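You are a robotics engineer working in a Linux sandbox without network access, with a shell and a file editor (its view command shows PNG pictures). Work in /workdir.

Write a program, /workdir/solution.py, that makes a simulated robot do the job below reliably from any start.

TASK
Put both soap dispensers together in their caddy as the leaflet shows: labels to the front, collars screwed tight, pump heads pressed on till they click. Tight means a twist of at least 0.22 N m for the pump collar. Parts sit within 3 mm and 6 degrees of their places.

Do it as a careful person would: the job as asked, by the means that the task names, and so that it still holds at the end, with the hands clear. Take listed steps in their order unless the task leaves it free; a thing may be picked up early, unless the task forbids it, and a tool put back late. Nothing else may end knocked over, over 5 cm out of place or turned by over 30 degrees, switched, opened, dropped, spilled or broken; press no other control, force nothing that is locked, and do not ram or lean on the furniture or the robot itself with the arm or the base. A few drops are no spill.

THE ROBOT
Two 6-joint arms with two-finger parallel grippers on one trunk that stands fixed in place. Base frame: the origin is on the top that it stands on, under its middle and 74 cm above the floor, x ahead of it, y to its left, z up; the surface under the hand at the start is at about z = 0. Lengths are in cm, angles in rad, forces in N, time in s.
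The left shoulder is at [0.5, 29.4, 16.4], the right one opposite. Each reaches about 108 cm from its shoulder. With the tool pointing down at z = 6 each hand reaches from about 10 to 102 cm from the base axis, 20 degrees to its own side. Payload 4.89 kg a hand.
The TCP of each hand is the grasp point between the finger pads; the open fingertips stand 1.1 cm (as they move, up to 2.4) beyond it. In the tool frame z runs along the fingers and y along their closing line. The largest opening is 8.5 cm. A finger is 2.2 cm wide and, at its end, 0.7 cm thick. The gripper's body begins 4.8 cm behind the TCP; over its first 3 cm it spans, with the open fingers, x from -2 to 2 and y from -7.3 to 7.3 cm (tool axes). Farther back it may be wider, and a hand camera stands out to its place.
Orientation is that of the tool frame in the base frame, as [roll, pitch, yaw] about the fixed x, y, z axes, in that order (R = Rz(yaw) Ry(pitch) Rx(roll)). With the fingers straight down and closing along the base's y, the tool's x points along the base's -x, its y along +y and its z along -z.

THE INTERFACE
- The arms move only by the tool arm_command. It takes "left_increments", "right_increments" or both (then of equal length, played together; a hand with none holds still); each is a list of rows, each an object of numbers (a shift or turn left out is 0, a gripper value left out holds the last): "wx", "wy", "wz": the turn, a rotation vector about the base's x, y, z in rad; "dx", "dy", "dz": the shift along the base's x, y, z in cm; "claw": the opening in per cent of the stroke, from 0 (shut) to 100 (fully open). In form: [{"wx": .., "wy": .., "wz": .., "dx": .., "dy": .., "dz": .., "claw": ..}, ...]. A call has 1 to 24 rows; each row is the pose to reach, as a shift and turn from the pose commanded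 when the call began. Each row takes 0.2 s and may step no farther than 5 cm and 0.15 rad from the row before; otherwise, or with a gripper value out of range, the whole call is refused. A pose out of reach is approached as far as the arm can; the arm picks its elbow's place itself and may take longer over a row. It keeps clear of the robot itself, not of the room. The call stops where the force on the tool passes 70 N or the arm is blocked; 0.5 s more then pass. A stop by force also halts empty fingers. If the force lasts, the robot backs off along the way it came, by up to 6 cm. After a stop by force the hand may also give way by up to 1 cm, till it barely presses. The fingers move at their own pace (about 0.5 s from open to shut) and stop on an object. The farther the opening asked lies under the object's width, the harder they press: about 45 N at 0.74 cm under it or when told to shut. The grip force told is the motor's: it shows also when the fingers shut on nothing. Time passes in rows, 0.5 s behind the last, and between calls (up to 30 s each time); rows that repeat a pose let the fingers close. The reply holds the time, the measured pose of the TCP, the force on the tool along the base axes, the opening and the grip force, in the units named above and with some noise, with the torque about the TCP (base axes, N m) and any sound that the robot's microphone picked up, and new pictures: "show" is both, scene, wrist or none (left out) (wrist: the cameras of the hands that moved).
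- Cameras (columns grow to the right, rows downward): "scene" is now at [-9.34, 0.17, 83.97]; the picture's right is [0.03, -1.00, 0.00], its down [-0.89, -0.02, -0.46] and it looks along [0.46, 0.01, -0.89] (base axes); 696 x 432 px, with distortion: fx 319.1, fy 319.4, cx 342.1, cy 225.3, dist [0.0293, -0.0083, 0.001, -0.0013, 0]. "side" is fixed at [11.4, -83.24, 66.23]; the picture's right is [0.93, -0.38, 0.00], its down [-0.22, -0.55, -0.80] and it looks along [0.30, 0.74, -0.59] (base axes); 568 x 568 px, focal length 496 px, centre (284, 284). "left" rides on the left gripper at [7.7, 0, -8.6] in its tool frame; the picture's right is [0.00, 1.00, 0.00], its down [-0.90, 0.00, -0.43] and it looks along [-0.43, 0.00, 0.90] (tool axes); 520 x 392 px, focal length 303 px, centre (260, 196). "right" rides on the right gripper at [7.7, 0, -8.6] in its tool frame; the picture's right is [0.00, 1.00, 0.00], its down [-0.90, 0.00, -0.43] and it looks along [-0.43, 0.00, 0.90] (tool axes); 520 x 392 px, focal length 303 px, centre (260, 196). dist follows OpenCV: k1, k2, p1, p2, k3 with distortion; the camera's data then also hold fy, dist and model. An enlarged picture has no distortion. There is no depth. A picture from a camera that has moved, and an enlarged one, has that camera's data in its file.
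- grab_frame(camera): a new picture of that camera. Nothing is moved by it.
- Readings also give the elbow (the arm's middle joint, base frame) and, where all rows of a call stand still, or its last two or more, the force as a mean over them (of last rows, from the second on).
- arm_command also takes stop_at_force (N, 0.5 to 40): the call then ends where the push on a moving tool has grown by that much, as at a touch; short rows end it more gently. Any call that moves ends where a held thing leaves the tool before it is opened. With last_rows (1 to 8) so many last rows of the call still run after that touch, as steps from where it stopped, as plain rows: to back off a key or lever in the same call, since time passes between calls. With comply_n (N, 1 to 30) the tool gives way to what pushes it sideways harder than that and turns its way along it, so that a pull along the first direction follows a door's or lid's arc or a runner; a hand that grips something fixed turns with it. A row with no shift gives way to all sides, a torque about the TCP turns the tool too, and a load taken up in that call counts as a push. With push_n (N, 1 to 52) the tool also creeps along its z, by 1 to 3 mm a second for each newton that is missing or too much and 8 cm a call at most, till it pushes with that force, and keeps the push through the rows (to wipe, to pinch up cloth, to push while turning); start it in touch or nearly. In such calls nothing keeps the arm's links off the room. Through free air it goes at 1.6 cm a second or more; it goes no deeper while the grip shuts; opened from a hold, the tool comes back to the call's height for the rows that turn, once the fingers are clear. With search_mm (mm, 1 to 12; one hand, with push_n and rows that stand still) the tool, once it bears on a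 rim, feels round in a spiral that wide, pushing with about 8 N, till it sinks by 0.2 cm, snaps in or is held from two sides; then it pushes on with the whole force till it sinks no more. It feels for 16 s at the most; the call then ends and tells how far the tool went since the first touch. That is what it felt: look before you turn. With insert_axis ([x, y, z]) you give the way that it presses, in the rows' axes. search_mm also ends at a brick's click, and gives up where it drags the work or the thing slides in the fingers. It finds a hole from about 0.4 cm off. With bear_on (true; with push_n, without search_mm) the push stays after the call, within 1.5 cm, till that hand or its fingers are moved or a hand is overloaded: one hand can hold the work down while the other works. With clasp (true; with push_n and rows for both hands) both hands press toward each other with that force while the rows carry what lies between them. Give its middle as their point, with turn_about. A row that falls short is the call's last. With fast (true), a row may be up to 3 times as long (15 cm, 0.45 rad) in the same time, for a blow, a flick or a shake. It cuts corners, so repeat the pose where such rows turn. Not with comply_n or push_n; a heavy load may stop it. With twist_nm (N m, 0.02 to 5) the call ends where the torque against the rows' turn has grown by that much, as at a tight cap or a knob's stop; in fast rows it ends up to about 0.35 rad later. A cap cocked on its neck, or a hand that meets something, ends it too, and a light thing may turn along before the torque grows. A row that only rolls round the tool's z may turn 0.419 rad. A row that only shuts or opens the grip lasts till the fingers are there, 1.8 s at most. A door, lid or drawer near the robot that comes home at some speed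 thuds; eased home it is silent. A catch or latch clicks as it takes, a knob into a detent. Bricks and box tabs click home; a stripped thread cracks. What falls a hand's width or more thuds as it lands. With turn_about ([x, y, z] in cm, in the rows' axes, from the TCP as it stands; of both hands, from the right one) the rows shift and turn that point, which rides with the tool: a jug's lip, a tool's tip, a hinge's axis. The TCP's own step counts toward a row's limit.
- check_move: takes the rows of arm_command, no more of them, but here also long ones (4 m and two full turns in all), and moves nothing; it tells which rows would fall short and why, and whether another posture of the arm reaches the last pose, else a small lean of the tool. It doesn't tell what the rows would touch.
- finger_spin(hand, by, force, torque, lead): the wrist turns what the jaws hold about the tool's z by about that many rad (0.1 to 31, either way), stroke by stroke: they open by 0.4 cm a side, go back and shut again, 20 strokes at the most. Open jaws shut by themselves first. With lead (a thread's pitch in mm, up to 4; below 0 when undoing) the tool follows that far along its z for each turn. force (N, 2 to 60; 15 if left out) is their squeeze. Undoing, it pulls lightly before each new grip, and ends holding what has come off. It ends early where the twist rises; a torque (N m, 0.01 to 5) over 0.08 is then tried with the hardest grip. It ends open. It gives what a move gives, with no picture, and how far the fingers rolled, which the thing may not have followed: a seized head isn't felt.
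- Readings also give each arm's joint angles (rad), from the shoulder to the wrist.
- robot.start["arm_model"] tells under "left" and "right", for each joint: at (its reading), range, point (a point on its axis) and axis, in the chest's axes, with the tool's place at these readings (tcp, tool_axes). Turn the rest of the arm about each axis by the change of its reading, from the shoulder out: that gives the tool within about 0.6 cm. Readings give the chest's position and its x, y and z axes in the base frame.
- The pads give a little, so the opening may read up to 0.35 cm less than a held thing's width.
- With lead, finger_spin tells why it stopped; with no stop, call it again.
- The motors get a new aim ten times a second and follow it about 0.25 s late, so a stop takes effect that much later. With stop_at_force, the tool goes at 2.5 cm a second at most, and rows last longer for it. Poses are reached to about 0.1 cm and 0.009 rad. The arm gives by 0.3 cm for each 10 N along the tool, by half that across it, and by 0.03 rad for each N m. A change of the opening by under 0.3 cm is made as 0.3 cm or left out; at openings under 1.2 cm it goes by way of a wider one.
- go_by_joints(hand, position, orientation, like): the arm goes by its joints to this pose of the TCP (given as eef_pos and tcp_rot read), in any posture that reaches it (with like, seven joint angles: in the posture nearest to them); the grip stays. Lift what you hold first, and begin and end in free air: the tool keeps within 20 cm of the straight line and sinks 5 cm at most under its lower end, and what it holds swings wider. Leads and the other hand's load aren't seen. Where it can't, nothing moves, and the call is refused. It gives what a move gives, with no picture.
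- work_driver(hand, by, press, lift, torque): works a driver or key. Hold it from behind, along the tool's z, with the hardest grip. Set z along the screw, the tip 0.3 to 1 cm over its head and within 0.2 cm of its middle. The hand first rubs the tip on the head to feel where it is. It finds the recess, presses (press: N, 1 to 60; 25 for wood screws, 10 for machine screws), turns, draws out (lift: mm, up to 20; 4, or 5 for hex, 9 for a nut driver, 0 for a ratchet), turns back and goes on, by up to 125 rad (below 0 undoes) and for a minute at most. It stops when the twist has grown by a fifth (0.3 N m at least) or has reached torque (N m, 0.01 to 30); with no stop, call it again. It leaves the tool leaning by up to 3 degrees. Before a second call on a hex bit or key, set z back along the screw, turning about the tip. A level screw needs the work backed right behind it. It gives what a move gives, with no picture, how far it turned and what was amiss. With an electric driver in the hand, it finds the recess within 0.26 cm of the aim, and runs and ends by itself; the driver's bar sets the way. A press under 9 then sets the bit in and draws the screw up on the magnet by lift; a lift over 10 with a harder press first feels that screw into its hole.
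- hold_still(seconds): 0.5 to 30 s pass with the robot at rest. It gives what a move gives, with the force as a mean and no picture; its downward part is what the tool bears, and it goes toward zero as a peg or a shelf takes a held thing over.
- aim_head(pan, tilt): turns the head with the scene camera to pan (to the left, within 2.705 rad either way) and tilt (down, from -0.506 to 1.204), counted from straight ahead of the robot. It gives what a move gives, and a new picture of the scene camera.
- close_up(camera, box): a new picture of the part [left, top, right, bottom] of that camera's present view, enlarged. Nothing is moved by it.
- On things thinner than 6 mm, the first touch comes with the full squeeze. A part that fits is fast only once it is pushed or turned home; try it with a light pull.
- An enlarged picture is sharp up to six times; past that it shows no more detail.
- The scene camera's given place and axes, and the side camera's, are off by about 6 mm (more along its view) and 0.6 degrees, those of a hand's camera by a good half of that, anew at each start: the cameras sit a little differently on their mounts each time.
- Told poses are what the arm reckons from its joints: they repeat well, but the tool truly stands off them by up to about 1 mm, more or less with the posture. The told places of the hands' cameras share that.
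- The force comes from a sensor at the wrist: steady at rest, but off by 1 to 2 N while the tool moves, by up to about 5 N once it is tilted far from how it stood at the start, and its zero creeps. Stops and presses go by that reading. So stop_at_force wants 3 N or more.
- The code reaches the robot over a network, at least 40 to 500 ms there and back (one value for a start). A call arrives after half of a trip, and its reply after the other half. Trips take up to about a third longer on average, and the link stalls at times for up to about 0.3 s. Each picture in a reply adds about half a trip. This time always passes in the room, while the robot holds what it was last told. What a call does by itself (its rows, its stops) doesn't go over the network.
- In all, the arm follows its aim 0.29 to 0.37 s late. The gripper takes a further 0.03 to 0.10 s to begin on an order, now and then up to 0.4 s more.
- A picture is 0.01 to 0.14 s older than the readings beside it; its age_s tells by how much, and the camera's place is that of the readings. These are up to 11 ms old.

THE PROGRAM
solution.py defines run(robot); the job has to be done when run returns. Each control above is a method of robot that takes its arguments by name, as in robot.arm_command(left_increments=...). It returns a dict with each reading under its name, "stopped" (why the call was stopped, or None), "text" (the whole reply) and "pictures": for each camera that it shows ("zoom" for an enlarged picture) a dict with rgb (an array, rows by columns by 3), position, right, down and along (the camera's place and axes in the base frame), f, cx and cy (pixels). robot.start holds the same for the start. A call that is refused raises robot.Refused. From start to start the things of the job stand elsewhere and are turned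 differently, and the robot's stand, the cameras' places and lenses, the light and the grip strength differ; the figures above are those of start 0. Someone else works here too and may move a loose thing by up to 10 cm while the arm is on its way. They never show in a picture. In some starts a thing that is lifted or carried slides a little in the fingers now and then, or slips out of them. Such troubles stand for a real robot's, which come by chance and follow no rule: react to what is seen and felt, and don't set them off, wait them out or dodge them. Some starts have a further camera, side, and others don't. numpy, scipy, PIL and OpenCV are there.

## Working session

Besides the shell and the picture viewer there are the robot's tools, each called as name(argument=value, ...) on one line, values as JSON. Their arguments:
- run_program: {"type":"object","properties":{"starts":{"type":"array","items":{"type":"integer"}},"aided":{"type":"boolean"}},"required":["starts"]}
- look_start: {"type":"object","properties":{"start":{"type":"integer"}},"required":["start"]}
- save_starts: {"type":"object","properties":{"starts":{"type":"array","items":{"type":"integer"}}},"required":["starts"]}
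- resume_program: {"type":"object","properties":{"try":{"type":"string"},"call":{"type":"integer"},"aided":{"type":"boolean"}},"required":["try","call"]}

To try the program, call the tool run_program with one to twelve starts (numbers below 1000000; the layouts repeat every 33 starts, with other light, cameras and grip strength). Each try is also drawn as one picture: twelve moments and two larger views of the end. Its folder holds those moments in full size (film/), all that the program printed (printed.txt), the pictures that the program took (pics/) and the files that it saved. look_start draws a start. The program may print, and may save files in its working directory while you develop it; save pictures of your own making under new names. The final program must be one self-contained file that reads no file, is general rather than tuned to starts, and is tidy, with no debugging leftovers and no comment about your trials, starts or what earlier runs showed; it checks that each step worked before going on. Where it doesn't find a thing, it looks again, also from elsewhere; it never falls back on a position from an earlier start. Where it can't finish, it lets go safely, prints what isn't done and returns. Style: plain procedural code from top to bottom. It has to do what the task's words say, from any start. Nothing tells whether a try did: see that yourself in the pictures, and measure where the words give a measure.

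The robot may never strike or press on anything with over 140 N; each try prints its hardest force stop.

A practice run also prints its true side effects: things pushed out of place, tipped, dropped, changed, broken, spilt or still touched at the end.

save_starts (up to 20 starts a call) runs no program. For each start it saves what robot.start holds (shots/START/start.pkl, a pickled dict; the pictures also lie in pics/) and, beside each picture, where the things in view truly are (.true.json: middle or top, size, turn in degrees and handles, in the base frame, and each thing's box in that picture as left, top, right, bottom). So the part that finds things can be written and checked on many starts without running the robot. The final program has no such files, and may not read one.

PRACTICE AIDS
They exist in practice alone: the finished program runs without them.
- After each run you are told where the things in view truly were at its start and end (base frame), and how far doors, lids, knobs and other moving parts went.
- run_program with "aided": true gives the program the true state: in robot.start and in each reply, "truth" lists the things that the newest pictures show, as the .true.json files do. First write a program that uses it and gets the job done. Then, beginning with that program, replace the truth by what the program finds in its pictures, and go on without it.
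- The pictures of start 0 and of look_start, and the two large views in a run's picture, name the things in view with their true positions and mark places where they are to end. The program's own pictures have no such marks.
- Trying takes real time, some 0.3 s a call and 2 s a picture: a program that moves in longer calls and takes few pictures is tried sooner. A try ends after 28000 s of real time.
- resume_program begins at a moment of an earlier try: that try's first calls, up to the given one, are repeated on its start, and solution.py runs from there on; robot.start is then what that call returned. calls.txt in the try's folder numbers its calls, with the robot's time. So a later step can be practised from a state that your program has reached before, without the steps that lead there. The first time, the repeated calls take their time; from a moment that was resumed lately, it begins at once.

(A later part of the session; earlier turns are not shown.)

```bash
cd /workdir; cat src/a_geometry.py src/b_vision.py
```

```text
import collections
import functools
import itertools
from types import SimpleNamespace

import cv2
import numpy as np
from scipy.spatial import ConvexHull
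from scipy.spatial.transform import Rotation

HANDS = ('left', 'right')
X, Y, Z = np.eye(3)
S = SimpleNamespace()                   # the robot, its last reply and all that is known of the bench


# ---------------------------------------------------------------- frames

def unit(v):
    v = np.asarray(v, float)
    return v / (np.sqrt((v * v).sum(-1, keepdims=True)) + 1e-12)


def frame(place=(0, 0, 0), turn=(0, 0, 0)):
    T = np.eye(4)
    T[:3, :3] = cv2.Rodrigues(np.asarray(turn, float))[0]
    T[:3, 3] = place
    return T


def frame_from_axes(place, axes):
    return frame(place, Rotation.from_matrix(np.transpose(axes)).as_rotvec())


def turned(axis, degrees):
    return frame(turn=axis * np.radians(degrees))


def turn_of(T):
    return Rotation.from_matrix(T[:3, :3]).as_rotvec()


def inverse(T):
    back = T.copy()
    back[:3, :3] = T[:3, :3].T
    back[:3, 3] = -T[:3, 3] @ T[:3, :3]
    return back


def apply(T, points):
    return np.asarray(points, float) @ T[:3, :3].T + T[:3, 3]


def nudged(T, shift, turn, pivot):
    """T turned about the pivot and then shifted, all in the outer frame."""
    return frame(pivot + shift, turn) @ frame(-pivot) @ T


def angle_between(a, b):
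    return np.degrees(np.arccos(np.clip(unit(a) @ unit(b), -1, 1)))


def gap_between(A, B):
    return np.linalg.norm(A[:3, 3] - B[:3, 3])


def is_near(A, B, shift, turn):
    return gap_between(A, B) < shift and np.linalg.norm(turn_of(A @ inverse(B))) < turn


def yaw_of(T):
    return np.degrees(np.arctan2(T[1, 0], T[0, 0]))


def aligning(a, b):
    """The shortest turn that takes the direction a to b."""
    return unit(np.cross(a, b)) * np.radians(angle_between(a, b))


def spread(reach, step):
    return np.linspace(-reach, reach, 2 * int(round(reach / step)) + 1)


def grid(*axes):
    return np.stack(np.meshgrid(*axes, indexing='ij'), -1).reshape(-1, len(axes)).astype(float)


# ---------------------------------------------------------------- shapes
# A shape is a set of convex solids. Its z is its upright axis, its x its front, its origin under its foot.

GREY, DARK, WHITE, SHADE = (0, -1.8, -1.8), (-0.5, -1.0, -1.0), (0.4, -1.5, -1.5), (-1, 0, 0)
AMBER, GREEN, PALE, BLACK, NEUTRAL = (0, 4, 0), (0, -1.6, 0), (2, 0, 0), (-2, 0, 0), (0, 0, 0)
PAPER = (PALE, np.negative(AMBER), np.negative(GREEN))


def ring(z, radius, half_x=0, half_y=0, sides=40):
    """A circle, or with half_x and half_y a rectangle of those half sizes with corners of that radius."""
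    a = (np.arange(sides) + 0.5) * 2 * np.pi / sides
    core = np.maximum([half_x - radius, half_y - radius], 0)
    round_part = np.c_[np.cos(a), np.sin(a)]
    return np.c_[np.sign(round_part) * core + radius * round_part, np.full(sides, z)]


def lathe(*profile, sides=40):
    return np.vstack([ring(*step, sides=sides) for step in profile])


def oblong(z, half_x, half_y, x=0, y=0):
    return np.array([(x + i * half_x, y + j * half_y, z) for i, j in ((1, 1), (-1, 1), (-1, -1), (1, -1))])


def bore_lines(height, radius, chamfer):
    """The rims of a chamfered hole along z, as seen from above and from below."""
    inner = [ring(z, radius) for z in (chamfer, height - chamfer)]
    return ([(path, Z) for path in (ring(height, radius + chamfer), *inner)]
            + [(path, -Z) for path in (ring(0, radius + chamfer), *inner)])


def planes_of(points):
    return np.unique(ConvexHull(points).equations.round(5), axis=0)


def edges_of(points, bend):
    """Rows of start, end, the normals of both faces and whether the edge shows from any side."""
    hull = ConvexHull(points)
    normals = hull.equations[:, :3]
    rows = []
    for i, k in itertools.product(range(len(normals)), range(3)):
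        j = hull.neighbors[i, k]
        if i < j and normals[i] @ normals[j] < 0.99999:
            a, b = hull.points[np.delete(hull.simplices[i], k)]
            rows.append(np.r_[a, b, normals[i], normals[j], angle_between(normals[i], normals[j]) > bend])
    return rows


def make_shape(solids, lines=(), plain=(), bore=0, bend=25, tint=NEUTRAL, tint_aloft=NEUTRAL, spacing=0.15, faint_below=-1):
    """lines: (closed path, normal of its face). plain: solids whose edges aren't looked for. bore: radius of a hole along z.
    tint: weights of log brightness, log red/green and log green/blue that tell the thing from wood; of several, any will do.
    tint_aloft: the same for a thing in the hand or on a bottle. faint_below: edges under this height hardly show against wood."""
    rows = [row for points in solids for row in edges_of(points, bend)]
    rows += [np.r_[a, b, normal, normal, 1] for path, normal in lines for a, b in zip(path, np.roll(path, 1, 0))]
    samples = []
    for row in rows:
        span = row[3:6] - row[:3]
        count = max(1, int(round(np.linalg.norm(span) / spacing)))
        samples += [np.r_[row[:3] + span * (i + 0.5) / count, unit(span), row[6:], np.linalg.norm(span) / count]
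                    for i in range(count)]
    samples = np.reshape(samples, (-1, 14))
    side_a, side_b = (np.c_[normals, -(normals * samples[:, :3]).sum(1)] for normals in (samples[:, 6:9], samples[:, 9:12]))
    solids = [np.asarray(points, float) for points in (*solids, *plain)]
    corners = np.vstack(solids)
    bulk = max(solids, key=lambda points: ConvexHull(points).volume)
    middle, core = ((points.min(0) + points.max(0)) / 2 for points in (corners, bulk))
    return SimpleNamespace(solids=solids, planes=[planes_of(points) for points in solids], corners=corners, middle=middle, core=core,
                           radius=np.linalg.norm(corners - middle, axis=1).max(), height=corners[:, 2].max(), bore=bore,
                           point=samples[:, :3], tangent=samples[:, 3:6], side_a=side_a, side_b=side_b,
                           sharp=samples[:, 12] > 0, length=samples[:, 13], clear=samples[:, 2] > faint_below,
                           tint=np.array(tint, 'f4', ndmin=2).T, tint_aloft=np.array(tint_aloft, 'f4', ndmin=2).T)


POCKETS = {'amber bottle': -4.6, 'green bottle': 4.6}
CADDY_FLOOR, CADDY_TOP, BOARD_TOP = 0.8, 3.6, 1.0
RACK_PLACES = [(-7.5, -4.5, 1.4), (-7.5, 4.5, 1.4)]
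PEGS = [lathe((BOARD_TOP, 0.28), (1.8, 0.28), sides=8) + y * Y for y in (-4.5, 4.5)]
BOTTLE = [np.vstack([lathe((0, 0.8, 2.68, 2.68), (9.18, 0.8, 2.68, 2.68), (9.39, 0.7, 2.51, 2.51), sides=16), ring(9.6, 1.4, sides=16)]),
          lathe((9.4, 1.4), (11.3, 1.4))]
STEM = [lathe((10.14, 0.385), (13.29, 0.385), (13.4, 0.285), sides=24)]
NOZZLE = lathe((1, 0.12, 0.29, 0.39), (3.94, 0.12, 0.29, 0.39), sides=12)[:, ::-1] + 1.65 * Z
MOUTH = [(ring(11.3, 1.4), Z), (ring(11.3, 1.1), Z)]
SHAPES = {
    'caddy': make_shape([], [(oblong(CADDY_TOP, 4.4, 9), Z)] + [(oblong(CADDY_TOP, 2.78, 2.78, y=y), Z) for y in POCKETS.values()],
                        [grid((-4.4, 4.4), (-9, 9), (0, CADDY_TOP))], spacing=0.4),
    'bottle board': make_shape([grid((-10, 10), (-10, 10), (0, BOARD_TOP))], tint=PALE, spacing=1),
    'pump board': make_shape([grid((-11, 11), (-11, 11), (0, BOARD_TOP)), grid((-8.95, -6.05), (-7.1, 7.1), (10.6, 11.4))],
                             plain=[grid((-8.5, -6.5), (-1.5, 1.5), (BOARD_TOP, 10.6))] + PEGS, tint=PALE, spacing=1),
    'leaflet': make_shape([[(x - back, y, z) for x, z in ((9.65, 0), (-3.8, 26.5)) for y in (-21, 21) for back in (0, 0.4)]],
                          plain=[[(x, y, z) for x, z in ((9.2, 0), (-9.65, 0), (-4.2, 26.2)) for y in (-21, 21)]], tint=GREY, spacing=1.5),
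    'basket': make_shape([lathe((0, 3.5, 15, 10.5), (6.5, 4, 16, 11.5), sides=16)], tint=(0.8, 0, 1.2), spacing=1.5),
    'amber bottle': make_shape(BOTTLE, MOUTH, bend=180, tint=AMBER, tint_aloft=AMBER, spacing=0.4),
    'green bottle': make_shape(BOTTLE, MOUTH, bend=180, tint=GREEN, tint_aloft=GREEN, spacing=0.4),
    'label': make_shape([grid((2.69, 2.7), (-1.75, 1.75), (4.25, 7.75))], tint=PAPER, tint_aloft=PAPER),
    'seal': make_shape([lathe((0.63, 1.39), (0.8, 1.39)), lathe((0, 1.05), (0.63, 1.05))],
                       bore_lines(0.8, 0.775, 0.07), bore=0.775, tint=GREY, tint_aloft=PALE),
    'insert': make_shape([*STEM, lathe((10, 1.3), (10.14, 1.3)), lathe((6.3, 0.33), (6.97, 0.75), (10, 0.75), sides=24),
                          lathe((0, 0.265), (6.3, 0.265), sides=16)], tint=WHITE, faint_below=6.3),
    'stem': make_shape(STEM, spacing=0.1),
    'collar': make_shape([lathe((0, 1.75), (2, 1.74))], [(ring(2, 0.425), Z), (ring(0, 1.45), -Z)], tint=AMBER),
    'sleeve': make_shape([lathe((0, 0.717), (0.04, 0.757), (1.16, 0.757), (1.2, 0.717))],
                         bore_lines(1.2, 0.42, 0.09), bore=0.42, tint=(GREY, SHADE), spacing=0.1),
    'head': make_shape([lathe((1.2, 1.3), (2, 1.3), (2.2, 1.1)), lathe((0, 0.8), (1.2, 0.8)), NOZZLE,
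                        lathe((1.12, 0.22), (1.4, 0.22), sides=12) + 3.55 * X],
                       [(ring(2.2, 1.1), Z)], bend=180, tint=DARK, tint_aloft=BLACK),
    'arm base': make_shape([], plain=[lathe((0, 7.6), (2, 7.6), sides=16), lathe((0, 6.1), (22.5, 6.1), sides=16)]),
    'mast': make_shape([], plain=[grid((-11, 9), (-5.3, 5.3), (0, 13)), np.r_[ring(10, 3, sides=8), ring(80, 3, sides=8) - 12.5 * X],
                                  grid((-22, -1), (-11, 11), (72, 95))]),
    'walls': make_shape([], plain=[grid((-99, 99), (90, 130), (0, 150)), grid((38, 80), (-99, 130), (0, 150)),
                                   [(x, y, z) for x, z in ((17, 74), (17, 150), (40, 150), (40, 62)) for y in (-99, 130)]]),
    'unknown': make_shape([], plain=[grid((14, 70), (-15, 70), (0, 15)), grid((50, 70), (-40, 45), (0, 27))]),
}


def fingertip(gap):
    """How far the fingertips stand beyond the TCP at that opening."""
    return np.sqrt(5.71 ** 2 - (gap / 2 - 0.49) ** 2) - 3.25


@functools.lru_cache(None)
def gripper_shape(gap):
    """The fingers and the palm in the tool frame, as far as the hand camera can see them. A narrow gap is too dark to see into."""
    tip, y = fingertip(gap), gap / 2
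    finger = [grid((-1.1, 1.1), (y if gap > 1 else 0, y + 0.7), (tip - 3.75, tip)),
              grid((-0.8, 0.8), (y + 0.7, y + 1.35), (tip - 3.75, tip - 0.5)),
              np.array([(x, *p) for x in (-1.8, 1.8) for p in ((y + 0.2, tip - 3.6), (y + 3.1, tip - 4.2), (7, -8), (1, -8))])]
    return make_shape([], plain=finger + [points * (1, -1, 1) for points in finger] + [grid((-2, 2), (-3, 3), (-10, -4.8))])


def make_thing(kind, pose):
    return SimpleNamespace(kind=kind, shape=SHAPES[kind], pose=pose, score=0.0, tried=[], clicked=False)


def middle_of(thing):
    return apply(thing.pose, thing.shape.middle)


def core_of(thing):
    """The middle of the thing's bulkiest solid."""
    return apply(thing.pose, thing.shape.core)


def lowest_of(thing):
    return apply(thing.pose, thing.shape.corners)[:, 2].min()


def is_aloft(shape, pose):
    return apply(pose, shape.corners)[:, 2].min() > 2.0


def tilt_of(pose):
    return angle_between(pose[:3, 2], Z)


def planes_in(things):
    """The planes of all the things' solids in the outer frame, solid by solid."""
    return [planes @ back for thing in things for back in [inverse(thing.pose)] for planes in thing.shape.planes]


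def screened(points, eye, solids, grown=-0.03):
    """For each point and each solid, grown by so much: whether the solid hides the point from the eye."""
    if not solids:
        return np.zeros((len(points), 0), bool)
    planes, firsts = np.vstack(solids), np.cumsum([0] + [len(planes) for planes in solids[:-1]])
    start = planes[:, :3] @ points.T + (planes[:, 3:] - grown)
    slope = planes[:, :3] @ (eye - points).T + 1e-9
    crossing = -start / slope
    enters = np.maximum.reduceat(np.where(slope < 0, crossing, 0), firsts)
    leaves = np.minimum.reduceat(np.where(slope > 0, crossing, 1), firsts)
    return (np.maximum(enters, 0) < np.minimum(leaves, 1)).T


def self_screened(points, eye, shape):
    hidden = screened(points, eye, shape.planes).any(1)
    if shape.bore:
        mouth = shape.height - 0.1 if eye[2] > 0 else 0.1
        leaving = points + (eye - points) * ((mouth - points[:, 2:]) / (eye[2] - points[:, 2:])).clip(0, 1)
        hidden &= np.maximum(np.hypot(*points.T[:2]), np.hypot(*leaving.T[:2])) > shape.bore + 0.02
    return hidden


def outline(shape, pose, eye, screens, count, faint=False):
    """Up to that many points on the edges that the eye sees past the screens, in the shape's frame.
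    With them their directions, outward normals (0 off the silhouette), the length per point and the share that is seen."""
    local_eye = apply(inverse(pose), eye)
    a, b = (side[:, :3] @ local_eye + side[:, 3] > 0 for side in (shape.side_a, shape.side_b))
    seen = np.flatnonzero(np.where(shape.sharp, a | b, a != b) & (shape.clear | faint))
    run = np.cumsum(shape.length[seen])
    if not len(seen):
        return SimpleNamespace(point=np.zeros((0, 3)))
    seen = seen[np.searchsorted(run, (np.arange(count) + 0.5) / count * run[-1])]
    points, ray = shape.point[seen], unit(local_eye - shape.point[seen])
    outward = unit(np.cross(shape.tangent[seen], ray))
    outward *= np.sign((outward * (shape.side_a[seen] + shape.side_b[seen])[:, :3]).sum(1))[:, None]
    hidden, inner = self_screened(np.r_[points, points + 0.15 * outward - ray * 2 * shape.radius], local_eye, shape).reshape(2, -1)
    outward[(a == b)[seen] | inner] = 0
    free = ~hidden & ~screened(apply(pose, points), eye, screens).any(1)
    return SimpleNamespace(point=points[free], tangent=shape.tangent[seen][free], outward=outward[free], length=run[-1] / count,
                           share=free.sum() / max(1, (~hidden).sum()))

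# ---------------------------------------------------------------- pictures

def camera_pose(picture):
    return frame_from_axes(picture['position'], [picture['right'], picture['down'], picture['along']])


def make_view(hand, picture, gap):
    """A picture with its colour and edge maps. Edges are kept as doubled-angle vectors."""
    smooth = cv2.GaussianBlur(picture['rgb'].astype('f4'), (0, 0), 1.0)
    level = cv2.GaussianBlur(smooth, (0, 0), 4) + 10
    gx, gy = (cv2.Sobel(smooth, -1, *order, scale=1 / 8) / level for order in ((1, 0), (0, 1)))
    edges = np.dstack([(gx * gx - gy * gy).sum(2), (2 * gx * gy).sum(2)])
    r, g, b = np.moveaxis(np.log(smooth + 6), 2, 0)
    told = camera_pose(picture)
    fingers = SimpleNamespace(shape=gripper_shape(round(gap, 1)), pose=told @ inverse(S.mount[hand]))
    return SimpleNamespace(hand=hand, told=told, f=picture['f'], centre=np.array([picture['cx'], picture['cy']]) - 0.5,
                           size=np.array(smooth.shape[1::-1]), colour=np.dstack([(r + g + b) / 3, r - g, g - b]), edges=edges,
                           fingers=fingers, maps={})


def eye_pose(view):
    return view.told @ S.correction[view.hand]


def project(view, points):
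    local = apply(inverse(eye_pose(view)), points)
    return local[..., :2] / np.maximum(local[..., 2:], 0.1) * view.f + view.centre


def pixels_per_cm(view, point):
    return view.f / max(apply(inverse(eye_pose(view)), point)[2], 1.0)


def in_picture(view, pixels, border=3):
    inside = (pixels > border) & (pixels < view.size - 1 - border)
    return inside[..., 0] & inside[..., 1]


def sample(image, pixels):
    """The image's values at a two-dimensional array of pixels."""
    return cv2.remap(image, np.ascontiguousarray(pixels, 'f4'), None, cv2.INTER_LINEAR, borderMode=cv2.BORDER_REPLICATE)


def saturated(power):
    return power / (power + 0.04 ** 2)


def across(edges, normals):
    """How strongly the sampled edge vectors run across the normals."""
    x, y = normals[..., 0], normals[..., 1]
    return edges[..., 0] * (x * x - y * y) + edges[..., 1] * 2 * x * y


def blurred_edges(view, blur):
    """Edges thinned to lines, then spread so that a clear one gives about 1 within the blur (pixels)."""
    if 'thin' not in view.maps:
        power = np.linalg.norm(view.edges, axis=2)
        angle = np.arctan2(view.edges[..., 1], view.edges[..., 0]) / 2
        here, step = np.dstack(np.meshgrid(*map(np.arange, view.size))), np.dstack([np.cos(angle), np.sin(angle)])
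        crest = (power >= sample(power, here + step)) & (power > sample(power, here - step))
        view.maps['thin'] = view.edges * (crest * saturated(power) / (power + 1e-12))[..., None]
    blur = 1.3 ** round(np.log(max(blur, 0.8)) / np.log(1.3))
    if blur not in view.maps:
        view.maps[blur] = cv2.GaussianBlur(view.maps['thin'], (0, 0), blur) * np.float32(2.5 * blur)
    return view.maps[blur]


def cover(view, things, margin=4):
    """A mask that is 0 where the fingers or the things are in the picture and 1 elsewhere."""
    mask = np.ones(view.size[::-1], 'f4')
    for thing in (view.fingers, *things):
        for points in thing.shape.solids:
            corners = project(view, apply(thing.pose, points)).clip(-9000, 9000).astype('i4')
            cv2.fillConvexPoly(mask, cv2.convexHull(corners), 0)
    mask[[0, -1]] = mask[:, [0, -1]] = 0
    return cv2.erode(mask, np.ones((2 * margin + 1,) * 2, 'u1'))


# ---------------------------------------------------------------- matching shapes to pictures

def sights(middle, radius, views, others):
    """The views that take in a ball at that place, each with the solids that may hide some of it."""
    found, solids = [], planes_in(others)
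    for view in views:
        if in_picture(view, project(view, middle), -radius * pixels_per_cm(view, middle)):
            around = solids + planes_in([view.fingers])
            near = screened(middle[None], eye_pose(view)[:3, 3], around, radius)[0]
            found.append((view, list(itertools.compress(around, near))))
    return found


def support(shape, pose, shifts, view, edge, blur):
    """For each shift of the pose and each point of the edge: its pixel, and how well edges and colour bear it out (up to 1)."""
    back = inverse(eye_pose(view))
    to_eye = back @ pose
    local = (apply(to_eye, edge.point) + (shifts @ back[:3, :3].T)[:, None]).astype('f4')
    rays = local[..., :2] / np.maximum(local[..., 2:], 1)
    pixels = rays * np.float32(view.f) + view.centre.astype('f4')
    along = (edge.tangent @ to_eye[:3, :3].T).astype('f4')
    normals = (along[:, :2] - rays * along[:, 2:])[..., ::-1] * np.float32([1, -1])
    scale = pixels_per_cm(view, apply(pose, shape.middle))
    value = (across(sample(blurred_edges(view, blur * scale), pixels), normals) / (normals ** 2).sum(2)).clip(0, 1)
    rim, tint = edge.outward.any(1), shape.tint_aloft if is_aloft(shape, pose) else shape.tint
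    if tint.any() and rim.any():
        out = (edge.outward[rim] @ to_eye[:3, :3].T).astype('f4')
        out = (out[:, :2] - rays[:, rim] * out[:, 2:]) * np.float32(max(1.5, (blur + 0.03 * shape.radius) * scale))
        contrast = (sample(view.colour, pixels[:, rim] - out) - sample(view.colour, pixels[:, rim] + out)) @ tint
        value[:, rim] = (value[:, rim] + contrast.max(2).clip(-1, 1)) / 2
    return pixels, value


def rate(shape, pose, shifts, seen_in, blur, strict=False):
    """How well the shape shows in the sights, for each shift of the pose: 0 (not) to 1.
    strict: the weaker half of the silhouette counts as much as all the rest."""
    total, weight, most = np.zeros(len(shifts)), np.zeros(len(shifts)), 0
    for view, screens in seen_in:
        edge = outline(shape, pose, eye_pose(view)[:3, 3], screens, 72, is_aloft(shape, pose))
        if len(edge.point) > 3:
            pixels, value = support(shape, pose, shifts, view, edge, blur)
            inside, scale = in_picture(view, pixels), pixels_per_cm(view, apply(pose, shape.middle))
            rim = np.sort(value[0, inside[0] & edge.outward.any(1)])
            if strict and len(rim) > 3:
                value = (value + rim[:len(rim) // 2].mean()) / 2
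            total += (value * inside).mean(1) * edge.share * scale
            weight += inside.mean(1) * edge.share * scale
            most = max(most, scale)
    return total / (weight + 0.25 * most + 1e-9)


def likeliest(shape, poses, shifts, seen_in, blur):
    """The best rating among all the poses with all the shifts, and the pose that has it."""
    scores = np.array([rate(shape, pose, shifts, seen_in, blur) for pose in poses])
    which, shift = np.unravel_index(scores.argmax(), scores.shape)
    return scores.max(), frame(shifts[shift]) @ poses[which]


def score_of(thing, seen_in):
    return rate(thing.shape, thing.pose, np.zeros((1, 3)), seen_in, 0.03, strict=True)[0]


def outlines(thing, seen_in):
    edges = [(view, outline(thing.shape, thing.pose, eye_pose(view)[:3, 3], screens, 130, faint=True)) for view, screens in seen_in]
    return [(view, edge) for view, edge in edges if len(edge.point) > 3]


def measure(thing, view, edge, reach):
    """For each edge point: the point, the gradient of its pixel offset by its place, the offset to the nearest edge, a weight."""
    pose = eye_pose(view)
    to_eye = inverse(pose) @ thing.pose
    local, along = apply(to_eye, edge.point), edge.tangent @ to_eye[:3, :3].T
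    depth = np.maximum(local[:, 2:], 1)
    rays, scale = local[:, :2] / depth, view.f / depth
    pixels, along = rays * view.f + view.centre, (along[:, :2] - rays * along[:, 2:]) * scale
    span = edge.length * np.hypot(*along.T) * in_picture(view, pixels)
    along = unit(along)
    normals = along[:, ::-1] * (1, -1)
    sigma = max(1.2, reach * scale.mean())
    steps = spread(2.5 * sigma + 1.5, 1)
    line = (pixels[:, None] + steps[:, None] * normals[:, None]).astype('f4')
    edges = sum(sample(view.edges, line + (k * along[:, None]).astype('f4')) for k in (-1.5, 0, 1.5)) / 3
    strength = np.sqrt(np.maximum(across(edges, normals[:, None]), 0))
    before, at, after = strength[:, :-2], strength[:, 1:-1], strength[:, 2:]
    merit = ((at >= before) & (at > after)) * saturated(at ** 2) * np.exp(-0.5 * (steps[1:-1] / sigma) ** 2)
    best = np.arange(len(local)), merit.argmax(1)
    before, at, after = before[best], at[best], after[best]
    offsets = steps[1:-1][best[1]] + ((after - before) / (2 * np.maximum(2 * at - before - after, 1e-9))).clip(-1, 1) * (steps[1] - steps[0])
    slopes = (np.c_[normals, -(normals * rays).sum(1)] * scale) @ pose[:3, :3].T
    return apply(thing.pose, edge.point), slopes, offsets, merit[best] * span / (span.sum() / 40 + 6) / sigma ** 2


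def fit(thing, seen_in, give, reach, axes=np.eye(3)):
    """Moves the thing onto its edges. give: how far it may shift (cm) and turn (rad) along each of the axes."""
    prior, moved = np.diag(1 / np.square(give)), np.zeros(6)
    for steps in ((1, 0.7, 0.5), (0.35, 0.25, 0.15), (0.08, 0, 0)):
        edges = outlines(thing, seen_in)
        for step in steps:
            pivot = middle_of(thing)
            normal, pull = prior.copy(), -prior @ moved
            for view, edge in edges:
                points, slopes, offsets, weights = measure(thing, view, edge, step * reach)
                J = np.hstack([slopes @ axes, np.cross(points - pivot, slopes) @ axes])
                normal += J.T * weights @ J
                pull += J.T * weights @ offsets
            change = np.linalg.solve(normal, pull)
            moved += change
            thing.pose = nudged(thing.pose, axes @ change[:3], axes @ change[3:], pivot)
    thing.score = score_of(thing, seen_in)
    return thing.score


def refit(thing, seen_in, spans, give, axes=np.eye(3), poses=None):
    """Looks for the fitted thing, or for any of the poses, up to so many cm off along each of the axes,
    and for a head's nozzle to either side. Moves the thing if it shows clearly better there."""
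    step = min(0.25, 0.12 * thing.shape.radius)
    poses = poses or [thing.pose @ turned(Z, spin) for spin in (spread(24, 3) if thing.kind == 'head' else [0])]
    shifts = grid(*[spread(span, step) for span in spans]) @ axes.T
    rival = make_thing(thing.kind, likeliest(thing.shape, poses, shifts, seen_in, 0.5 * step)[1])
    if fit(rival, seen_in, give, step, axes) > thing.score + 0.06:
        thing.pose, thing.score = rival.pose, rival.score
    return thing.score


def fit_mount(hand, caddy, seen_in):
    """Finds how the camera sits on the hand, together with the caddy's place, from views at several wrist angles."""
    caddy.score = 0
    refit(caddy, seen_in[:1], (2, 2, 0), (1, 1, 0.003, 0.0005, 0.0005, 0.1))
    shifts = grid(spread(1.6, 0.2), spread(1.6, 0.2), [0])
    offsets = shifts @ eye_pose(seen_in[0][0])[:3, :3]
    best = np.argmax(sum(rate(caddy.shape, caddy.pose, shifts - offsets @ eye_pose(sight[0])[:3, :3].T, [sight], 0.15) for sight in seen_in))
    caddy.pose, S.correction[hand] = frame(shifts[best]) @ caddy.pose, S.correction[hand] @ frame(offsets[best])
    prior = np.diag(1 / np.square([1, 1, 0.02, 0.001, 0.001, 0.1] + [0.4, 0.4, 0.6] + [0.005] * 3))
    moved = np.zeros(12)
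    for step in np.r_[0.3 * 0.75 ** np.arange(9), 0, 0, 0]:
        pivot = middle_of(caddy)
        normal, pull = prior.copy(), -prior @ moved
        for view, edge in outlines(caddy, seen_in):
            points, slopes, offsets, weights = measure(caddy, view, edge, step)
            R, eye = eye_pose(view)[:3, :3], eye_pose(view)[:3, 3]
            J = np.hstack([slopes, np.cross(points - pivot, slopes), -slopes @ R, -np.cross(points - eye, slopes) @ R])
            normal += J.T * weights @ J
            pull += J.T * weights @ offsets
        change = np.linalg.solve(normal, pull)
        moved += change
        caddy.pose = nudged(caddy.pose, change[:3], change[3:6], pivot)
        S.correction[hand] = S.correction[hand] @ frame(change[6:9], change[9:])
    return [score_of(caddy, [sight]) for sight in seen_in]
```

```bash
cd /workdir; cat src/c_find.py src/d_arms.py
```

```text
# ---------------------------------------------------------------- finding things

FREE = (1, 1, 1, 0.3, 0.3, 0.3)
TIPPING = (1, 1, 0.003, 0.04, 0.04, 0.1)
LEVEL = (1, 1, 0.003, 0.0005, 0.0005, 0.3)
BOARDS = ('bottle board', 'pump board')
FIXTURES = {'caddy': ((18, 48), (-25, 35), 50), 'pump board': ((22, 48), (-42, 12), 20), 'bottle board': ((22, 48), (10, 56), 25),
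            'leaflet': ((44, 70), (-20, 32), 20), 'basket': ((24, 48), (-70, -26), 12)}


def of_kind(*kinds):
    return [thing for thing in S.things if thing.kind in kinds]


def all_but(*things):
    return [other for other in S.things if not any(other is thing for thing in things)]


def sights_of(thing, views, reach=0.5):
    return sights(middle_of(thing), thing.shape.radius + reach, views, all_but(thing))


def depth_in(thing, points):
    """The points' distances from the thing, at the least; below 0 inside it."""
    local = apply(inverse(thing.pose), points)
    return np.min([(local @ planes[:, :3].T + planes[:, 3]).max(1) for planes in thing.shape.planes], axis=0)


def ground_under(place):
    """The height of what a thing at that place would lie on."""
    for caddy, y in itertools.product(of_kind('caddy'), POCKETS.values()):
        if np.abs(apply(inverse(caddy.pose), place)[:2] - (0, y)).max() < 2.2:
            return CADDY_FLOOR
    for kinds, top in ((['caddy'], CADDY_TOP), (BOARDS, BOARD_TOP)):
        if any(depth_in(thing, [(*place[:2], top - 0.5)])[0] < 0 for thing in of_kind(*kinds)):
            return top
    return 0.0


def resting(shape, turn, place, ground, seen_in=()):
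    """The pose with that turn and its lowest point on the ground. Its core is over the place, or in line with it as it is seen."""
    pose = turn.copy()
    pose[:3, 3] = 0
    pose[2, 3] = ground - apply(pose, shape.corners)[:, 2].min()
    ray, offset = sum([unit(eye_pose(view)[:3, 3] - place) for view, _ in seen_in], 0.01 * Z), place - apply(pose, shape.core)
    pose[:2, 3] = (offset - ray / ray[2] * offset[2])[:2]
    return pose


def find_fixture(kind, views, others):
    """Searches the bench for a piece of furniture that faces the robot."""
    shape, (x_range, y_range, yaw_reach) = SHAPES[kind], FIXTURES[kind]
    centre = np.array([np.mean(x_range), np.mean(y_range), 0])
    places = grid(np.arange(*x_range), np.arange(*y_range), [0])
    for other in others:
        places = places[depth_in(other, places + 0.5 * Z) > np.abs(shape.corners[:, :2]).max(0).min() - 3]
    shifts = places - centre
    masks, found = [cover(view, []) for view in views], []
    for yaw in 180 + spread(yaw_reach, 70 / shape.radius):
        pose = frame(centre) @ turned(Z, yaw)
        edge = outline(shape, pose, centre + (-20, 0, 200), [], 60)
        total, weight = 0, 15
        for view, mask in zip(views, masks):
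            pixels, value = support(shape, pose, shifts, view, edge, 0.6)
            shown = sample(mask, pixels)
            total, weight = total + (value * shown).sum(1), weight + shown.sum(1)
        found.append(((total / weight).max(), frame(shifts[(total / weight).argmax()]) @ pose))
    things = [make_thing(kind, pose) for _, pose in sorted(found, key=lambda entry: -entry[0])[:3]]
    return max(things, key=lambda thing: fit(thing, sights(middle_of(thing), shape.radius, views, others), LEVEL, 0.8))


def blobs(kind, views, count):
    """The places where the kind's colour stands out most from its surroundings on nearly all sides."""
    shape, step = SHAPES[kind], 0.3
    xs, ys = np.arange(2, 72, step), np.arange(-62, 74, step)
    size, heights = (2.0, (2.7, 5.7)) if kind in POCKETS else (min(0.45 * shape.radius, 0.8), np.add((0.3, 1.3), 0.5 * min(shape.core[2], 2)))
    around = np.round(ring(0, 3.5 * size / step, sides=8)[:, :2]).astype(int)
    masks = [cover(view, [thing for thing in S.things if thing.kind not in (*BOARDS, 'walls')]) for view in views]
    found = []
    for z in heights:
        cells = grid(xs, ys, [z]).reshape(len(xs), len(ys), 3)
        total = weight = 0
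        for view, mask in zip(views, masks):
            pixels = project(view, cells)
            seen = sample(mask, pixels)
            share = cv2.GaussianBlur(seen, (0, 0), size / step) + 1e-6
            tinted = sample(view.colour, pixels) @ shape.tint
            if kind in POCKETS:                 # labels and other things count as no less than wood
                wood = np.median(view.colour[::8, ::8] @ shape.tint)
                tinted = cv2.morphologyEx(tinted.clip(wood), cv2.MORPH_CLOSE, np.ones((17, 17)))[..., None]
            value = np.atleast_3d(cv2.GaussianBlur(tinted * seen[..., None], (0, 0), size / step)) / share[..., None]
            known = np.where(share[..., None] > 0.3, value, -9)
            contrasts = np.sort([(value - np.roll(known, offset, (0, 1))).max(2) for offset in around], axis=0)
            share *= seen * (contrasts[3] < 5)
            total, weight = total + share * contrasts[min(int(shape.radius / 1.4), 3)], weight + share
        response = total / (weight + 0.3)
        peaks = (response == cv2.dilate(response, np.ones((int(3 * size / step) | 1,) * 2))) & (response > 0.05)
        found += zip(response[peaks], cells[peaks])
    places = []
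    for _, place in sorted(found, key=lambda entry: -entry[0]):
        if all(np.hypot(*(place - other)[:2]) > 2 * size for other in places):
            places.append(place)
    return places[:count]


def attitudes(kind, tilt):
    """Turns in which a thing of that kind may lie at that tilt."""
    if tilt in (0, 180):
        spins = range(0, 90, 15) if kind in POCKETS else range(0, 360, 15) if kind == 'head' else [0]
        return [turned(Z, spin) @ turned(Y, tilt) for spin in spins]
    rolls = (0, 30, 60) if kind in POCKETS else (76, -76) if kind == 'head' and tilt > 45 else [0]
    headings = range(0, 360, 10 if kind == 'insert' else 30 if tilt < 50 and kind != 'head' else 18)
    return [turned(Z, heading) @ turned(Y, tilt) @ turned(Z, roll) for heading in headings for roll in rolls]


def is_sunk(thing, ground):
    """Whether some of the thing that lies on that ground would be inside a piece of furniture."""
    furniture = [other for other in of_kind(*FIXTURES, 'arm base', 'mast') if (other.kind, ground) != ('caddy', CADDY_FLOOR)]
    return any(depth_in(other, apply(thing.pose, thing.shape.corners)).min() < -0.35 for other in furniture)


def settle(thing, seen_in, reach):
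    """Fits the thing freely. A pose close to that in which it rests on the ground is the likelier, most of all if it lies flat."""
    fit(thing, seen_in, FREE, reach)
    if not seen_in or lowest_of(thing) > 5:
        return thing.score
    is_bottle, middle = thing.kind in POCKETS, core_of(thing)
    faces = (-Z, X, -X, Y, -Y) if is_bottle else (-Z, Z)
    down = min((thing.pose[:3, :3] @ face for face in faces), key=lambda normal: normal[2])
    is_flat = angle_between(down, -Z) < (6 if is_bottle else 25)
    turns = [(frame(turn=aligning(down, -Z)) @ thing.pose, LEVEL, 1.0)] * bool(is_flat)
    turns += [] if is_bottle else [(thing.pose, TIPPING, 0.7 if is_flat or thing.kind == 'sleeve' else 0.9)]
    is_hanging = thing.kind == 'insert' and is_flat
    places = middle + grid((-0.4, 0.4), (-0.4, 0.4), [0]) * (1 if is_flat else 1 + thing.shape.radius)
    grounds = (RACK_PLACES[0][2], 2.3) if is_hanging else set(map(ground_under, places))
    thing.score *= 0.88 if is_bottle else 0.5
    for (turn, give, trust), ground in itertools.product(turns, grounds):
        rival = make_thing(thing.kind, resting(thing.shape, turn, middle, ground, seen_in))
        if abs(core_of(rival) - middle)[2] < 2 and trust * fit(rival, seen_in, give, 0.5 * reach) > thing.score:
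            if is_hanging or not is_sunk(rival, ground):
                thing.pose, thing.score = rival.pose, trust * rival.score
    return thing.score


def identify(kind, place, views, tilts, reach, others, ground=None):
    """The thing of that kind near the place that suits the views best."""
    shape, ground = SHAPES[kind], ground or ground_under(place)
    step = min(0.7, 0.2 * shape.radius)
    shifts = grid(spread(reach, step), spread(reach, step), [0])
    seen_in = sights(np.r_[place[:2], ground + shape.middle[2]], shape.radius + reach, views, others)
    guesses = [likeliest(shape, [resting(shape, turn, place, ground, seen_in) for turn in attitudes(kind, tilt)], shifts, seen_in, step / 2)
               for tilt in tilts]
    best = max(score for score, _ in guesses)
    things = [make_thing(kind, pose) for score, pose in guesses if score >= best - 0.25 * abs(best)]
    return max(things, key=lambda thing: settle(thing, seen_in, 0.7 * step))


TILTS = {'amber bottle': (0, 18, 40, 62, 90), 'green bottle': (0, 18, 40, 62, 90), 'seal': (0, 45, 135, 180),
         'collar': (0, 30, 90, 180), 'sleeve': (0, 90), 'head': (0, 18, 69, 90, 180), 'insert': (90,)}


def rack_poses():
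    return [board.pose @ frame(place) for board in of_kind('pump board') for place in RACK_PLACES]


def find_parts(kind, views, count):
    """What may be parts of that kind, the clearest first. Tipped poses are tried where upright ones don't make up the count."""
    reach = 4.2 if kind in POCKETS else 0.35 * SHAPES[kind].radius + 0.3
    racked = [make_thing(kind, pose) for pose in rack_poses() if kind == 'insert']
    racked = [insert for insert in racked if fit(insert, sights_of(insert, views), LEVEL, 0.2) > 0.14]
    if len(racked) >= count:
        return sorted(racked, key=lambda thing: -thing.score)
    places = blobs(kind, views, 2 if kind in POCKETS else 7)
    found = [identify(kind, place, views, TILTS[kind][:None if kind in POCKETS else 1], reach, S.things) for place in places]
    for i in np.argsort([-thing.score for thing in found]):
        if sum(thing.score > 0.3 for thing in found) < count and found[i].score < 0.3 and kind not in POCKETS:
            found[i] = identify(kind, places[i], views, TILTS[kind], reach, S.things)
    return sorted(racked + found, key=lambda thing: -thing.score)


def label_signs(bottle, views):
    """For the bottle's front, left, back and right: above 0 where the label shows, below 0 where the side is seen bare, else 0."""
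    signs = np.zeros(4)
    for side in range(4):
        label = make_thing('label', bottle.pose @ turned(Z, 90 * side))
        points = apply(label.pose, grid([2.7], spread(1.75, 0.9), 6 + spread(1.75, 0.9)))
        shifts = grid([0], spread(0.2, 0.1), spread(0.2, 0.1)) @ label.pose[:3, :3].T
        for view, screens in sights(middle_of(label), label.shape.radius, views, all_but(bottle)):
            eye = eye_pose(view)[:3, 3]
            slant = unit(eye - middle_of(label)) @ label.pose[:3, 0]
            shown = np.mean(in_picture(view, project(view, points)) & ~screened(points, eye, screens).any(1))
            if slant > 0.25 and shown > 0.6:
                score = rate(label.shape, label.pose, shifts, [(view, screens)], 0.05).max()
                signs[side] += (score - 0.38) * slant * pixels_per_cm(view, middle_of(label))
    return signs


# ---------------------------------------------------------------- the arms and the room they need
# The robot is taken as balls: rows of x, y, z and radius.

TURNING = [0, 1, 3, 4, 5, 6]
DOWNWARD = turned(Y, 180)
SNUG, ROOMY = 0.08, 2.0
SHY = 1.0                               # the robot keeps at least so far from itself


def tool_pose(hand):
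    return frame(S.reply[hand + '_eef_pos'], Rotation.from_euler('xyz', S.reply[hand + '_tcp_rot']).as_rotvec())


def joints_of(hand):
    return np.array(S.reply[hand + '_joint angles'])[TURNING]


def gap_of(hand):
    return S.reply[hand + '_finger_gap']


def other_hand(hand):
    return HANDS[hand == 'left']


def beads(start, end, radius):
    count = int(np.linalg.norm(np.subtract(end, start)) / radius) + 2
    return np.c_[np.linspace(start, end, count), np.full(count, radius)]


def make_arm(hand):
    start, model = S.robot.start, S.robot.start['arm_model'][hand]
    chest = frame_from_axes(start['chest position'], start['chest axes'])
    tool = chest @ frame_from_axes(model['tcp'], model['tool_axes'])
    points, axes = apply(chest, np.array(model['point'])[TURNING]), unit(np.array(model['axis'])[TURNING] @ chest[:3, :3].T)
    twists = np.zeros((6, 4, 4))
    twists[:, :3, :3], twists[:, :3, 3] = np.cross(np.eye(3), axes[:, None]), np.cross(points, axes)
    base, shoulder, elbow, wrist, knee, heel = points
    side, corner = unit(shoulder - base), knee + axes[4] * (axes[4] @ (heel - knee))
    parts = [beads(base + 4 * side, shoulder + 2 * side, 6.3),
             np.r_[beads(shoulder, elbow + 13 * side, 5.5), beads(elbow + 2 * side, elbow + 14 * side, 5.8)],
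             np.r_[beads(elbow, wrist, 4.3), beads(elbow, elbow + 6 * unit(wrist - elbow), 6.0)],
             beads(wrist - 2.5 * side, knee, 4.8),
             np.r_[beads(knee, corner, 4.6), beads(corner - 2 * tool[:3, 2], corner + 2 * tool[:3, 2], 4.6)]]
    limits = np.array(model['range'])[TURNING] + (0.1, -0.1)
    limits[2], limits[4] = limits[2] + (0.17, 0.06), (0.4, np.pi - 0.4)
    return SimpleNamespace(at=np.array(model['at'])[TURNING], limits=limits, points=points, axes=axes, twists=twists, tool=tool,
                           corner=corner, balls=np.vstack(parts), link=np.repeat(range(5), [len(part) for part in parts]), barred=[])


def joint_turn(arm, joint, angles):
    """The motions that turning one joint of the model's posture by each of the angles makes."""
    twist, angles = arm.twists[joint], angles[:, None, None]
    return np.eye(4) + np.sin(angles) * twist + (1 - np.cos(angles)) * (twist @ twist)


def link_poses(arm, joints):
    """For each posture, how each link has moved from the model's posture."""
    steps = [joint_turn(arm, joint, angles) for joint, angles in enumerate((np.atleast_2d(joints) - arm.at).T)]
    return np.stack(list(itertools.accumulate(steps, np.matmul)), 1)


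def carried_by(poses, points):
    return (poses[..., :3, :3] @ points[..., :3, None])[..., 0] + poses[..., :3, 3]


def turn_toward(axis, a, b):
    """The angles about the axis that turn the vectors a toward the vectors b."""
    return np.arctan2(np.cross(a, b) @ axis, (a * b).sum(-1) - (a @ axis) * (b @ axis))


def turn_till(axis, a, b, products):
    """The angles about the axis that give a, which is square to it, these dot products with b.
    Of the two solutions, the one is taken that is 0 in the first row."""
    middle = turn_toward(axis, a, b) + 0 * products
    cosine = products / (np.linalg.norm(a) * np.linalg.norm(np.cross(b, axis), axis=-1) + 1e-9)
    return middle - np.sign(middle[0]) * np.arccos(cosine.clip(-1, 1))


def postures(hand, poses):
    """Joint angles for each of the tool poses, with the arm bent as at the start, and whether they reach it."""
    arm = S.arms[hand]
    (base, shoulder, elbow, wrist, *_), (pan, lift, bend, pitch, yaw, roll) = arm.points, arm.axes
    motion, turns = np.r_[arm.tool[None], poses] @ inverse(arm.tool), np.zeros((6, len(poses) + 1))
    turns[0] = turn_till(pan, lift, carried_by(motion, arm.corner) - base, (arm.corner - base) @ lift)
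    motion = joint_turn(arm, 0, -turns[0]) @ motion
    turns[4] = turn_till(yaw, roll, lift, motion[:, :3, :3] @ roll @ lift)
    turns[5] = turn_toward(roll, lift @ motion[:, :3, :3], lift @ joint_turn(arm, 4, turns[4])[:, :3, :3])
    motion = motion @ joint_turn(arm, 5, -turns[5]) @ joint_turn(arm, 4, -turns[4])
    forearm, upper, span = (np.cross(lift, v) for v in (wrist - elbow, shoulder - elbow, carried_by(motion, wrist) - shoulder))
    turns[2] = turn_till(bend, forearm, upper, (forearm @ forearm + upper @ upper - (span ** 2).sum(1)) / 2)
    turns[1] = turn_toward(lift, carried_by(joint_turn(arm, 2, turns[2]), wrist) - shoulder, carried_by(motion, wrist) - shoulder)
    turns[3] = turn_toward(pitch, yaw, (joint_turn(arm, 2, -turns[2]) @ joint_turn(arm, 1, -turns[1]) @ motion)[:, :3, :3] @ yaw)
    low, high = arm.limits.T
    joints = (arm.at + turns.T[1:] - (low + high) / 2 + np.pi) % (2 * np.pi) + (low + high) / 2 - np.pi
    misses = np.abs(link_poses(arm, joints)[:, 5] @ arm.tool - poses).max((1, 2))
    return joints, (misses < 0.1) & ((low < joints) & (joints < high)).all(1)


@functools.lru_cache(None)
def gripper_balls(gap):
    tip, y = fingertip(gap), gap / 2
    finger = [beads((x, y + 0.35, tip - 0.35), (x, y + 0.35, tip - 3.4), 0.35)[::2] for x in (-0.75, -0.25, 0.25, 0.75)]
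    finger += [beads((x, y + 0.95, tip - 0.95), (x, y + 0.95, tip - 3.4), 0.4)[::2] for x in (-0.4, 0.4)]
    finger += [beads((x, y + 1.3, tip - 4.8), (x, y + 2.2, tip - 4.8), 1.15) for x in (-0.8, 0.8)]
    finger += [beads((x, y + 2.4, tip - 5.8), (x, 5.1 + 0.11 * gap, -7.7 - 0.1 * gap), 1.35) for x in (-0.7, 0.7)]
    finger = np.vstack(finger)
    palm = [beads((x, -2.2, -5.5), (x, 2.2, -5.5), 0.8)[::2] for x in (-1.3, 0, 1.3)] + [beads((0, -2.2, -8), (0, 2.2, -8), 2.5)]
    body = [beads((0, 0, -12.5), (0, 0, -21), 4.1), np.c_[grid((-4.2, 5.2), [0], (-9.8, -11.4)), np.full(4, 1.9)],
            np.c_[grid((7.7, 9.1), (-0.5, 0.5), (-9.5, -11)), np.full(8, 1.7)]]
    return np.vstack([finger, finger * (1, -1, 1, 1), *palm, *body])


def is_holding(hand):
    return bool(S.held) and S.held.hand == hand


def tool_balls(hand, gap):
    """The gripper and what it holds, in the tool frame. Fingers that hold a part open by 1.2 cm at the most."""
    if not is_holding(hand):
        return gripper_balls(round(gap, 1))
    points = apply(S.held.grip, S.held.shape.point[::len(S.held.shape.point) // 70 + 1])
    return np.r_[gripper_balls(round(min(gap, S.held.gap + 1.2), 1)), np.c_[points, np.zeros(len(points))]]


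def room_among(things, centres, radii, reach=ROOMY + 1):
    """How far each ball is from the nearest of the things, up to the reach."""
    shape = centres.shape[:-1]
    centres, radii = centres.reshape(-1, 3), np.broadcast_to(radii, shape).ravel()
    room = np.full(len(centres), reach)
    for thing in things:
        corners = apply(thing.pose, thing.shape.corners)
        outside = np.maximum(corners.min(0) - centres, centres - corners.max(0)).clip(0)
        distance = np.sqrt(np.einsum('ij,ij->i', outside, outside))
        near = np.flatnonzero(distance - radii < reach)
        if len(near):
            depth = depth_in(thing, centres[near])
            room[near] = np.minimum(room[near], np.where(distance[near] > 0, np.maximum(depth, distance[near]), depth) - radii[near])
    return room.reshape(shape)


def room_between(centres, radii, other_centres, other_radii):
    squares = ((centres ** 2).sum(-1)[..., None] + (other_centres ** 2).sum(-1)[..., None, :]
               - 2 * centres @ other_centres.swapaxes(-1, -2))
    return (np.sqrt(squares.clip(0)) - other_radii).min(-1) - radii


def tool_room(poses, gap, things, floor=0):
    """For each tool pose, how far the gripper is from the things and the floor."""
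    balls = gripper_balls(round(gap, 1))
    centres = carried_by(poses[:, None], balls)
    return np.minimum(room_among(things, centres, balls[:, 3]), centres[..., 2] - balls[:, 3] - floor).min(1)


def body_of(hand, poses, joints, gap):
    """The arm's and the tool's balls: their centres for each tool pose, their radii and their links."""
    arm, balls = S.arms[hand], tool_balls(hand, gap)
    centres = np.hstack([carried_by(link_poses(arm, joints)[:, arm.link], arm.balls), carried_by(poses[:, None], balls)])
    return centres, np.r_[arm.balls[:, 3], balls[:, 3]], np.r_[arm.link, np.full(len(balls), 5)]


def room_at(hand, poses, joints, gap, things, other_pose=None):
    """For each tool pose: the room of each ball of that arm from the rest of the robot, then from the things and the bench top."""
    centres, radii, link = body_of(hand, poses, joints, gap)
    outer = np.minimum(room_among([thing for thing in things if thing.kind != 'arm base'], centres, radii), centres[..., 2] - radii)
    inner = np.full(outer.shape, ROOMY + 1)
    inner[:, link > 1] = room_among(of_kind('arm base'), centres[:, link > 1], radii[link > 1] + SHY)
    for far, near in ((link > 2, link < 2), (link == 5, link == 2)):
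        inner[:, far] = np.minimum(inner[:, far], room_between(centres[:, far], radii[far] + SHY, centres[:, near], radii[near]))
    if other_pose is not None:
        other = other_hand(hand)
        other_centres, other_radii, _ = body_of(other, other_pose[None], postures(other, other_pose[None])[0], gap_of(other))
        inner = np.minimum(inner, room_between(centres, radii + SHY, other_centres[0], other_radii.clip(5)))
    return np.hstack([inner, outer])


def effort(hand, poses, gap, things):
    """For each tool pose, how far, cramped and awkward it is for that arm; infinite where it can't be taken."""
    poses = np.reshape(poses, (-1, 4, 4))
    cost = np.full(len(poses), np.inf)
    joints, reached = postures(hand, poses)
    if reached.any():
        poses, joints, arm = poses[reached], joints[reached], S.arms[hand]
        room = room_at(hand, poses, joints, gap, things)
        way = np.abs(joints - joints_of(hand)) @ (0.6, 0.2, 0.2, 0.2, 0.2, 0.15)
        cramped = 2 * (ROOMY - room[:, :-len(tool_balls(hand, gap))].min(1)).clip(0)
        awkward = (np.abs(joints[:, [0, 4, 5]] - (0, np.pi / 2, 0)) - (0.7, 0.6, 2.2)).clip(0) @ (4, 2, 2)
        barred = [any(np.abs(posture - other).max() < width for other, width in arm.barred) for posture in joints]
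        cost[reached] = np.where((room.min(1) <= SNUG) | barred, np.inf, way + cramped + awkward)
    return cost


def straight(start, goal, step=4.4, angle=0.135):
    """Poses along the straight way, no farther apart than that."""
    shift, turn = goal[:3, 3] - start[:3, 3], turn_of(goal @ inverse(start))
    count = int(max(np.linalg.norm(shift) / step, np.linalg.norm(turn) / angle)) + 1
    return [nudged(start, shift * k / count, turn * k / count, start[:3, 3]) for k in range(1, count + 1)]


def swing(hand, start, goal):
    """Poses along the way on which the joints turn evenly from one posture to the other."""
    arm = S.arms[hand]
    fine = link_poses(arm, np.linspace(start, goal, 300))[:, 5] @ arm.tool
    shifts = np.linalg.norm(np.diff(fine[:, :3, 3], axis=0), axis=1)
    turns = Rotation.from_matrix(fine[1:, :3, :3] @ fine[:-1, :3, :3].swapaxes(1, 2)).magnitude()
    run = np.cumsum(np.maximum(shifts / 4.1, turns / 0.125))
    count = int(run[-1]) + 1
    return list(fine[1:][np.searchsorted(run, np.arange(1, count + 1) / count * run[-1] - 1e-9)])


def raised(pose, balls, level, way=Z):
    """The pose, moved that way if need be till the balls are above the level."""
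    return frame(way / max(way[2], 0.5) * max(0, level - (apply(pose, balls[:, :3])[:, 2] - balls[:, 3]).min())) @ pose


def route(hand, goal, gap, other_pose):
    """Tool poses that lead to the goal clear of everything, with the other hand at that pose: up, across and down.
    A narrow way is taken only if there is no roomy one. None if there is no way."""
    start, balls, things = tool_pose(hand), tool_balls(hand, gap), all_but(S.held)
    middle = frame((38, 22 if hand == 'left' else -22, 38)) @ DOWNWARD
    levels = ([0] if gap_between(start, goal) < 5 else []) + [19, 27, 35, 10]
    courses = [(level, []) for level in levels] + [(level, [middle]) for level in (19, 30, 0)]
    ways = [(Z, Z)] + ([(-start[:3, 2], -goal[:3, 2])] if max(start[2, 2], goal[2, 2]) > -0.99 else [])
    narrow, narrowest = None, 0.6
    for (level, via), (leaving, coming) in itertools.product(courses, ways):
        stations = np.array([raised(start, balls, level, leaving), *via, raised(goal, balls, level, coming)])
        joints = postures(hand, stations)[0]
        poses = [start] + (straight(start, stations[0]) if gap_between(start, stations[0]) > 0.1 else [])
        for here, there in zip(joints, joints[1:]):
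            poses += swing(hand, here, there)
        poses = np.array(poses + straight(poses[-1], goal))
        joints, reached = postures(hand, poses)
        room = room_at(hand, poses, joints, gap, things, other_pose)
        if room[-1].min() <= 0:
            break
        least = room[room < np.minimum(room[0], room[-1]) - 0.3].min(initial=ROOMY)
        if reached[3:].all() and np.abs(np.diff(joints, axis=0)).max() < 0.8:
            if least > ROOMY - 0.3:
                return list(poses[1:])
            if least > narrowest:
                narrow, narrowest = list(poses[1:]), least
    return narrow
```

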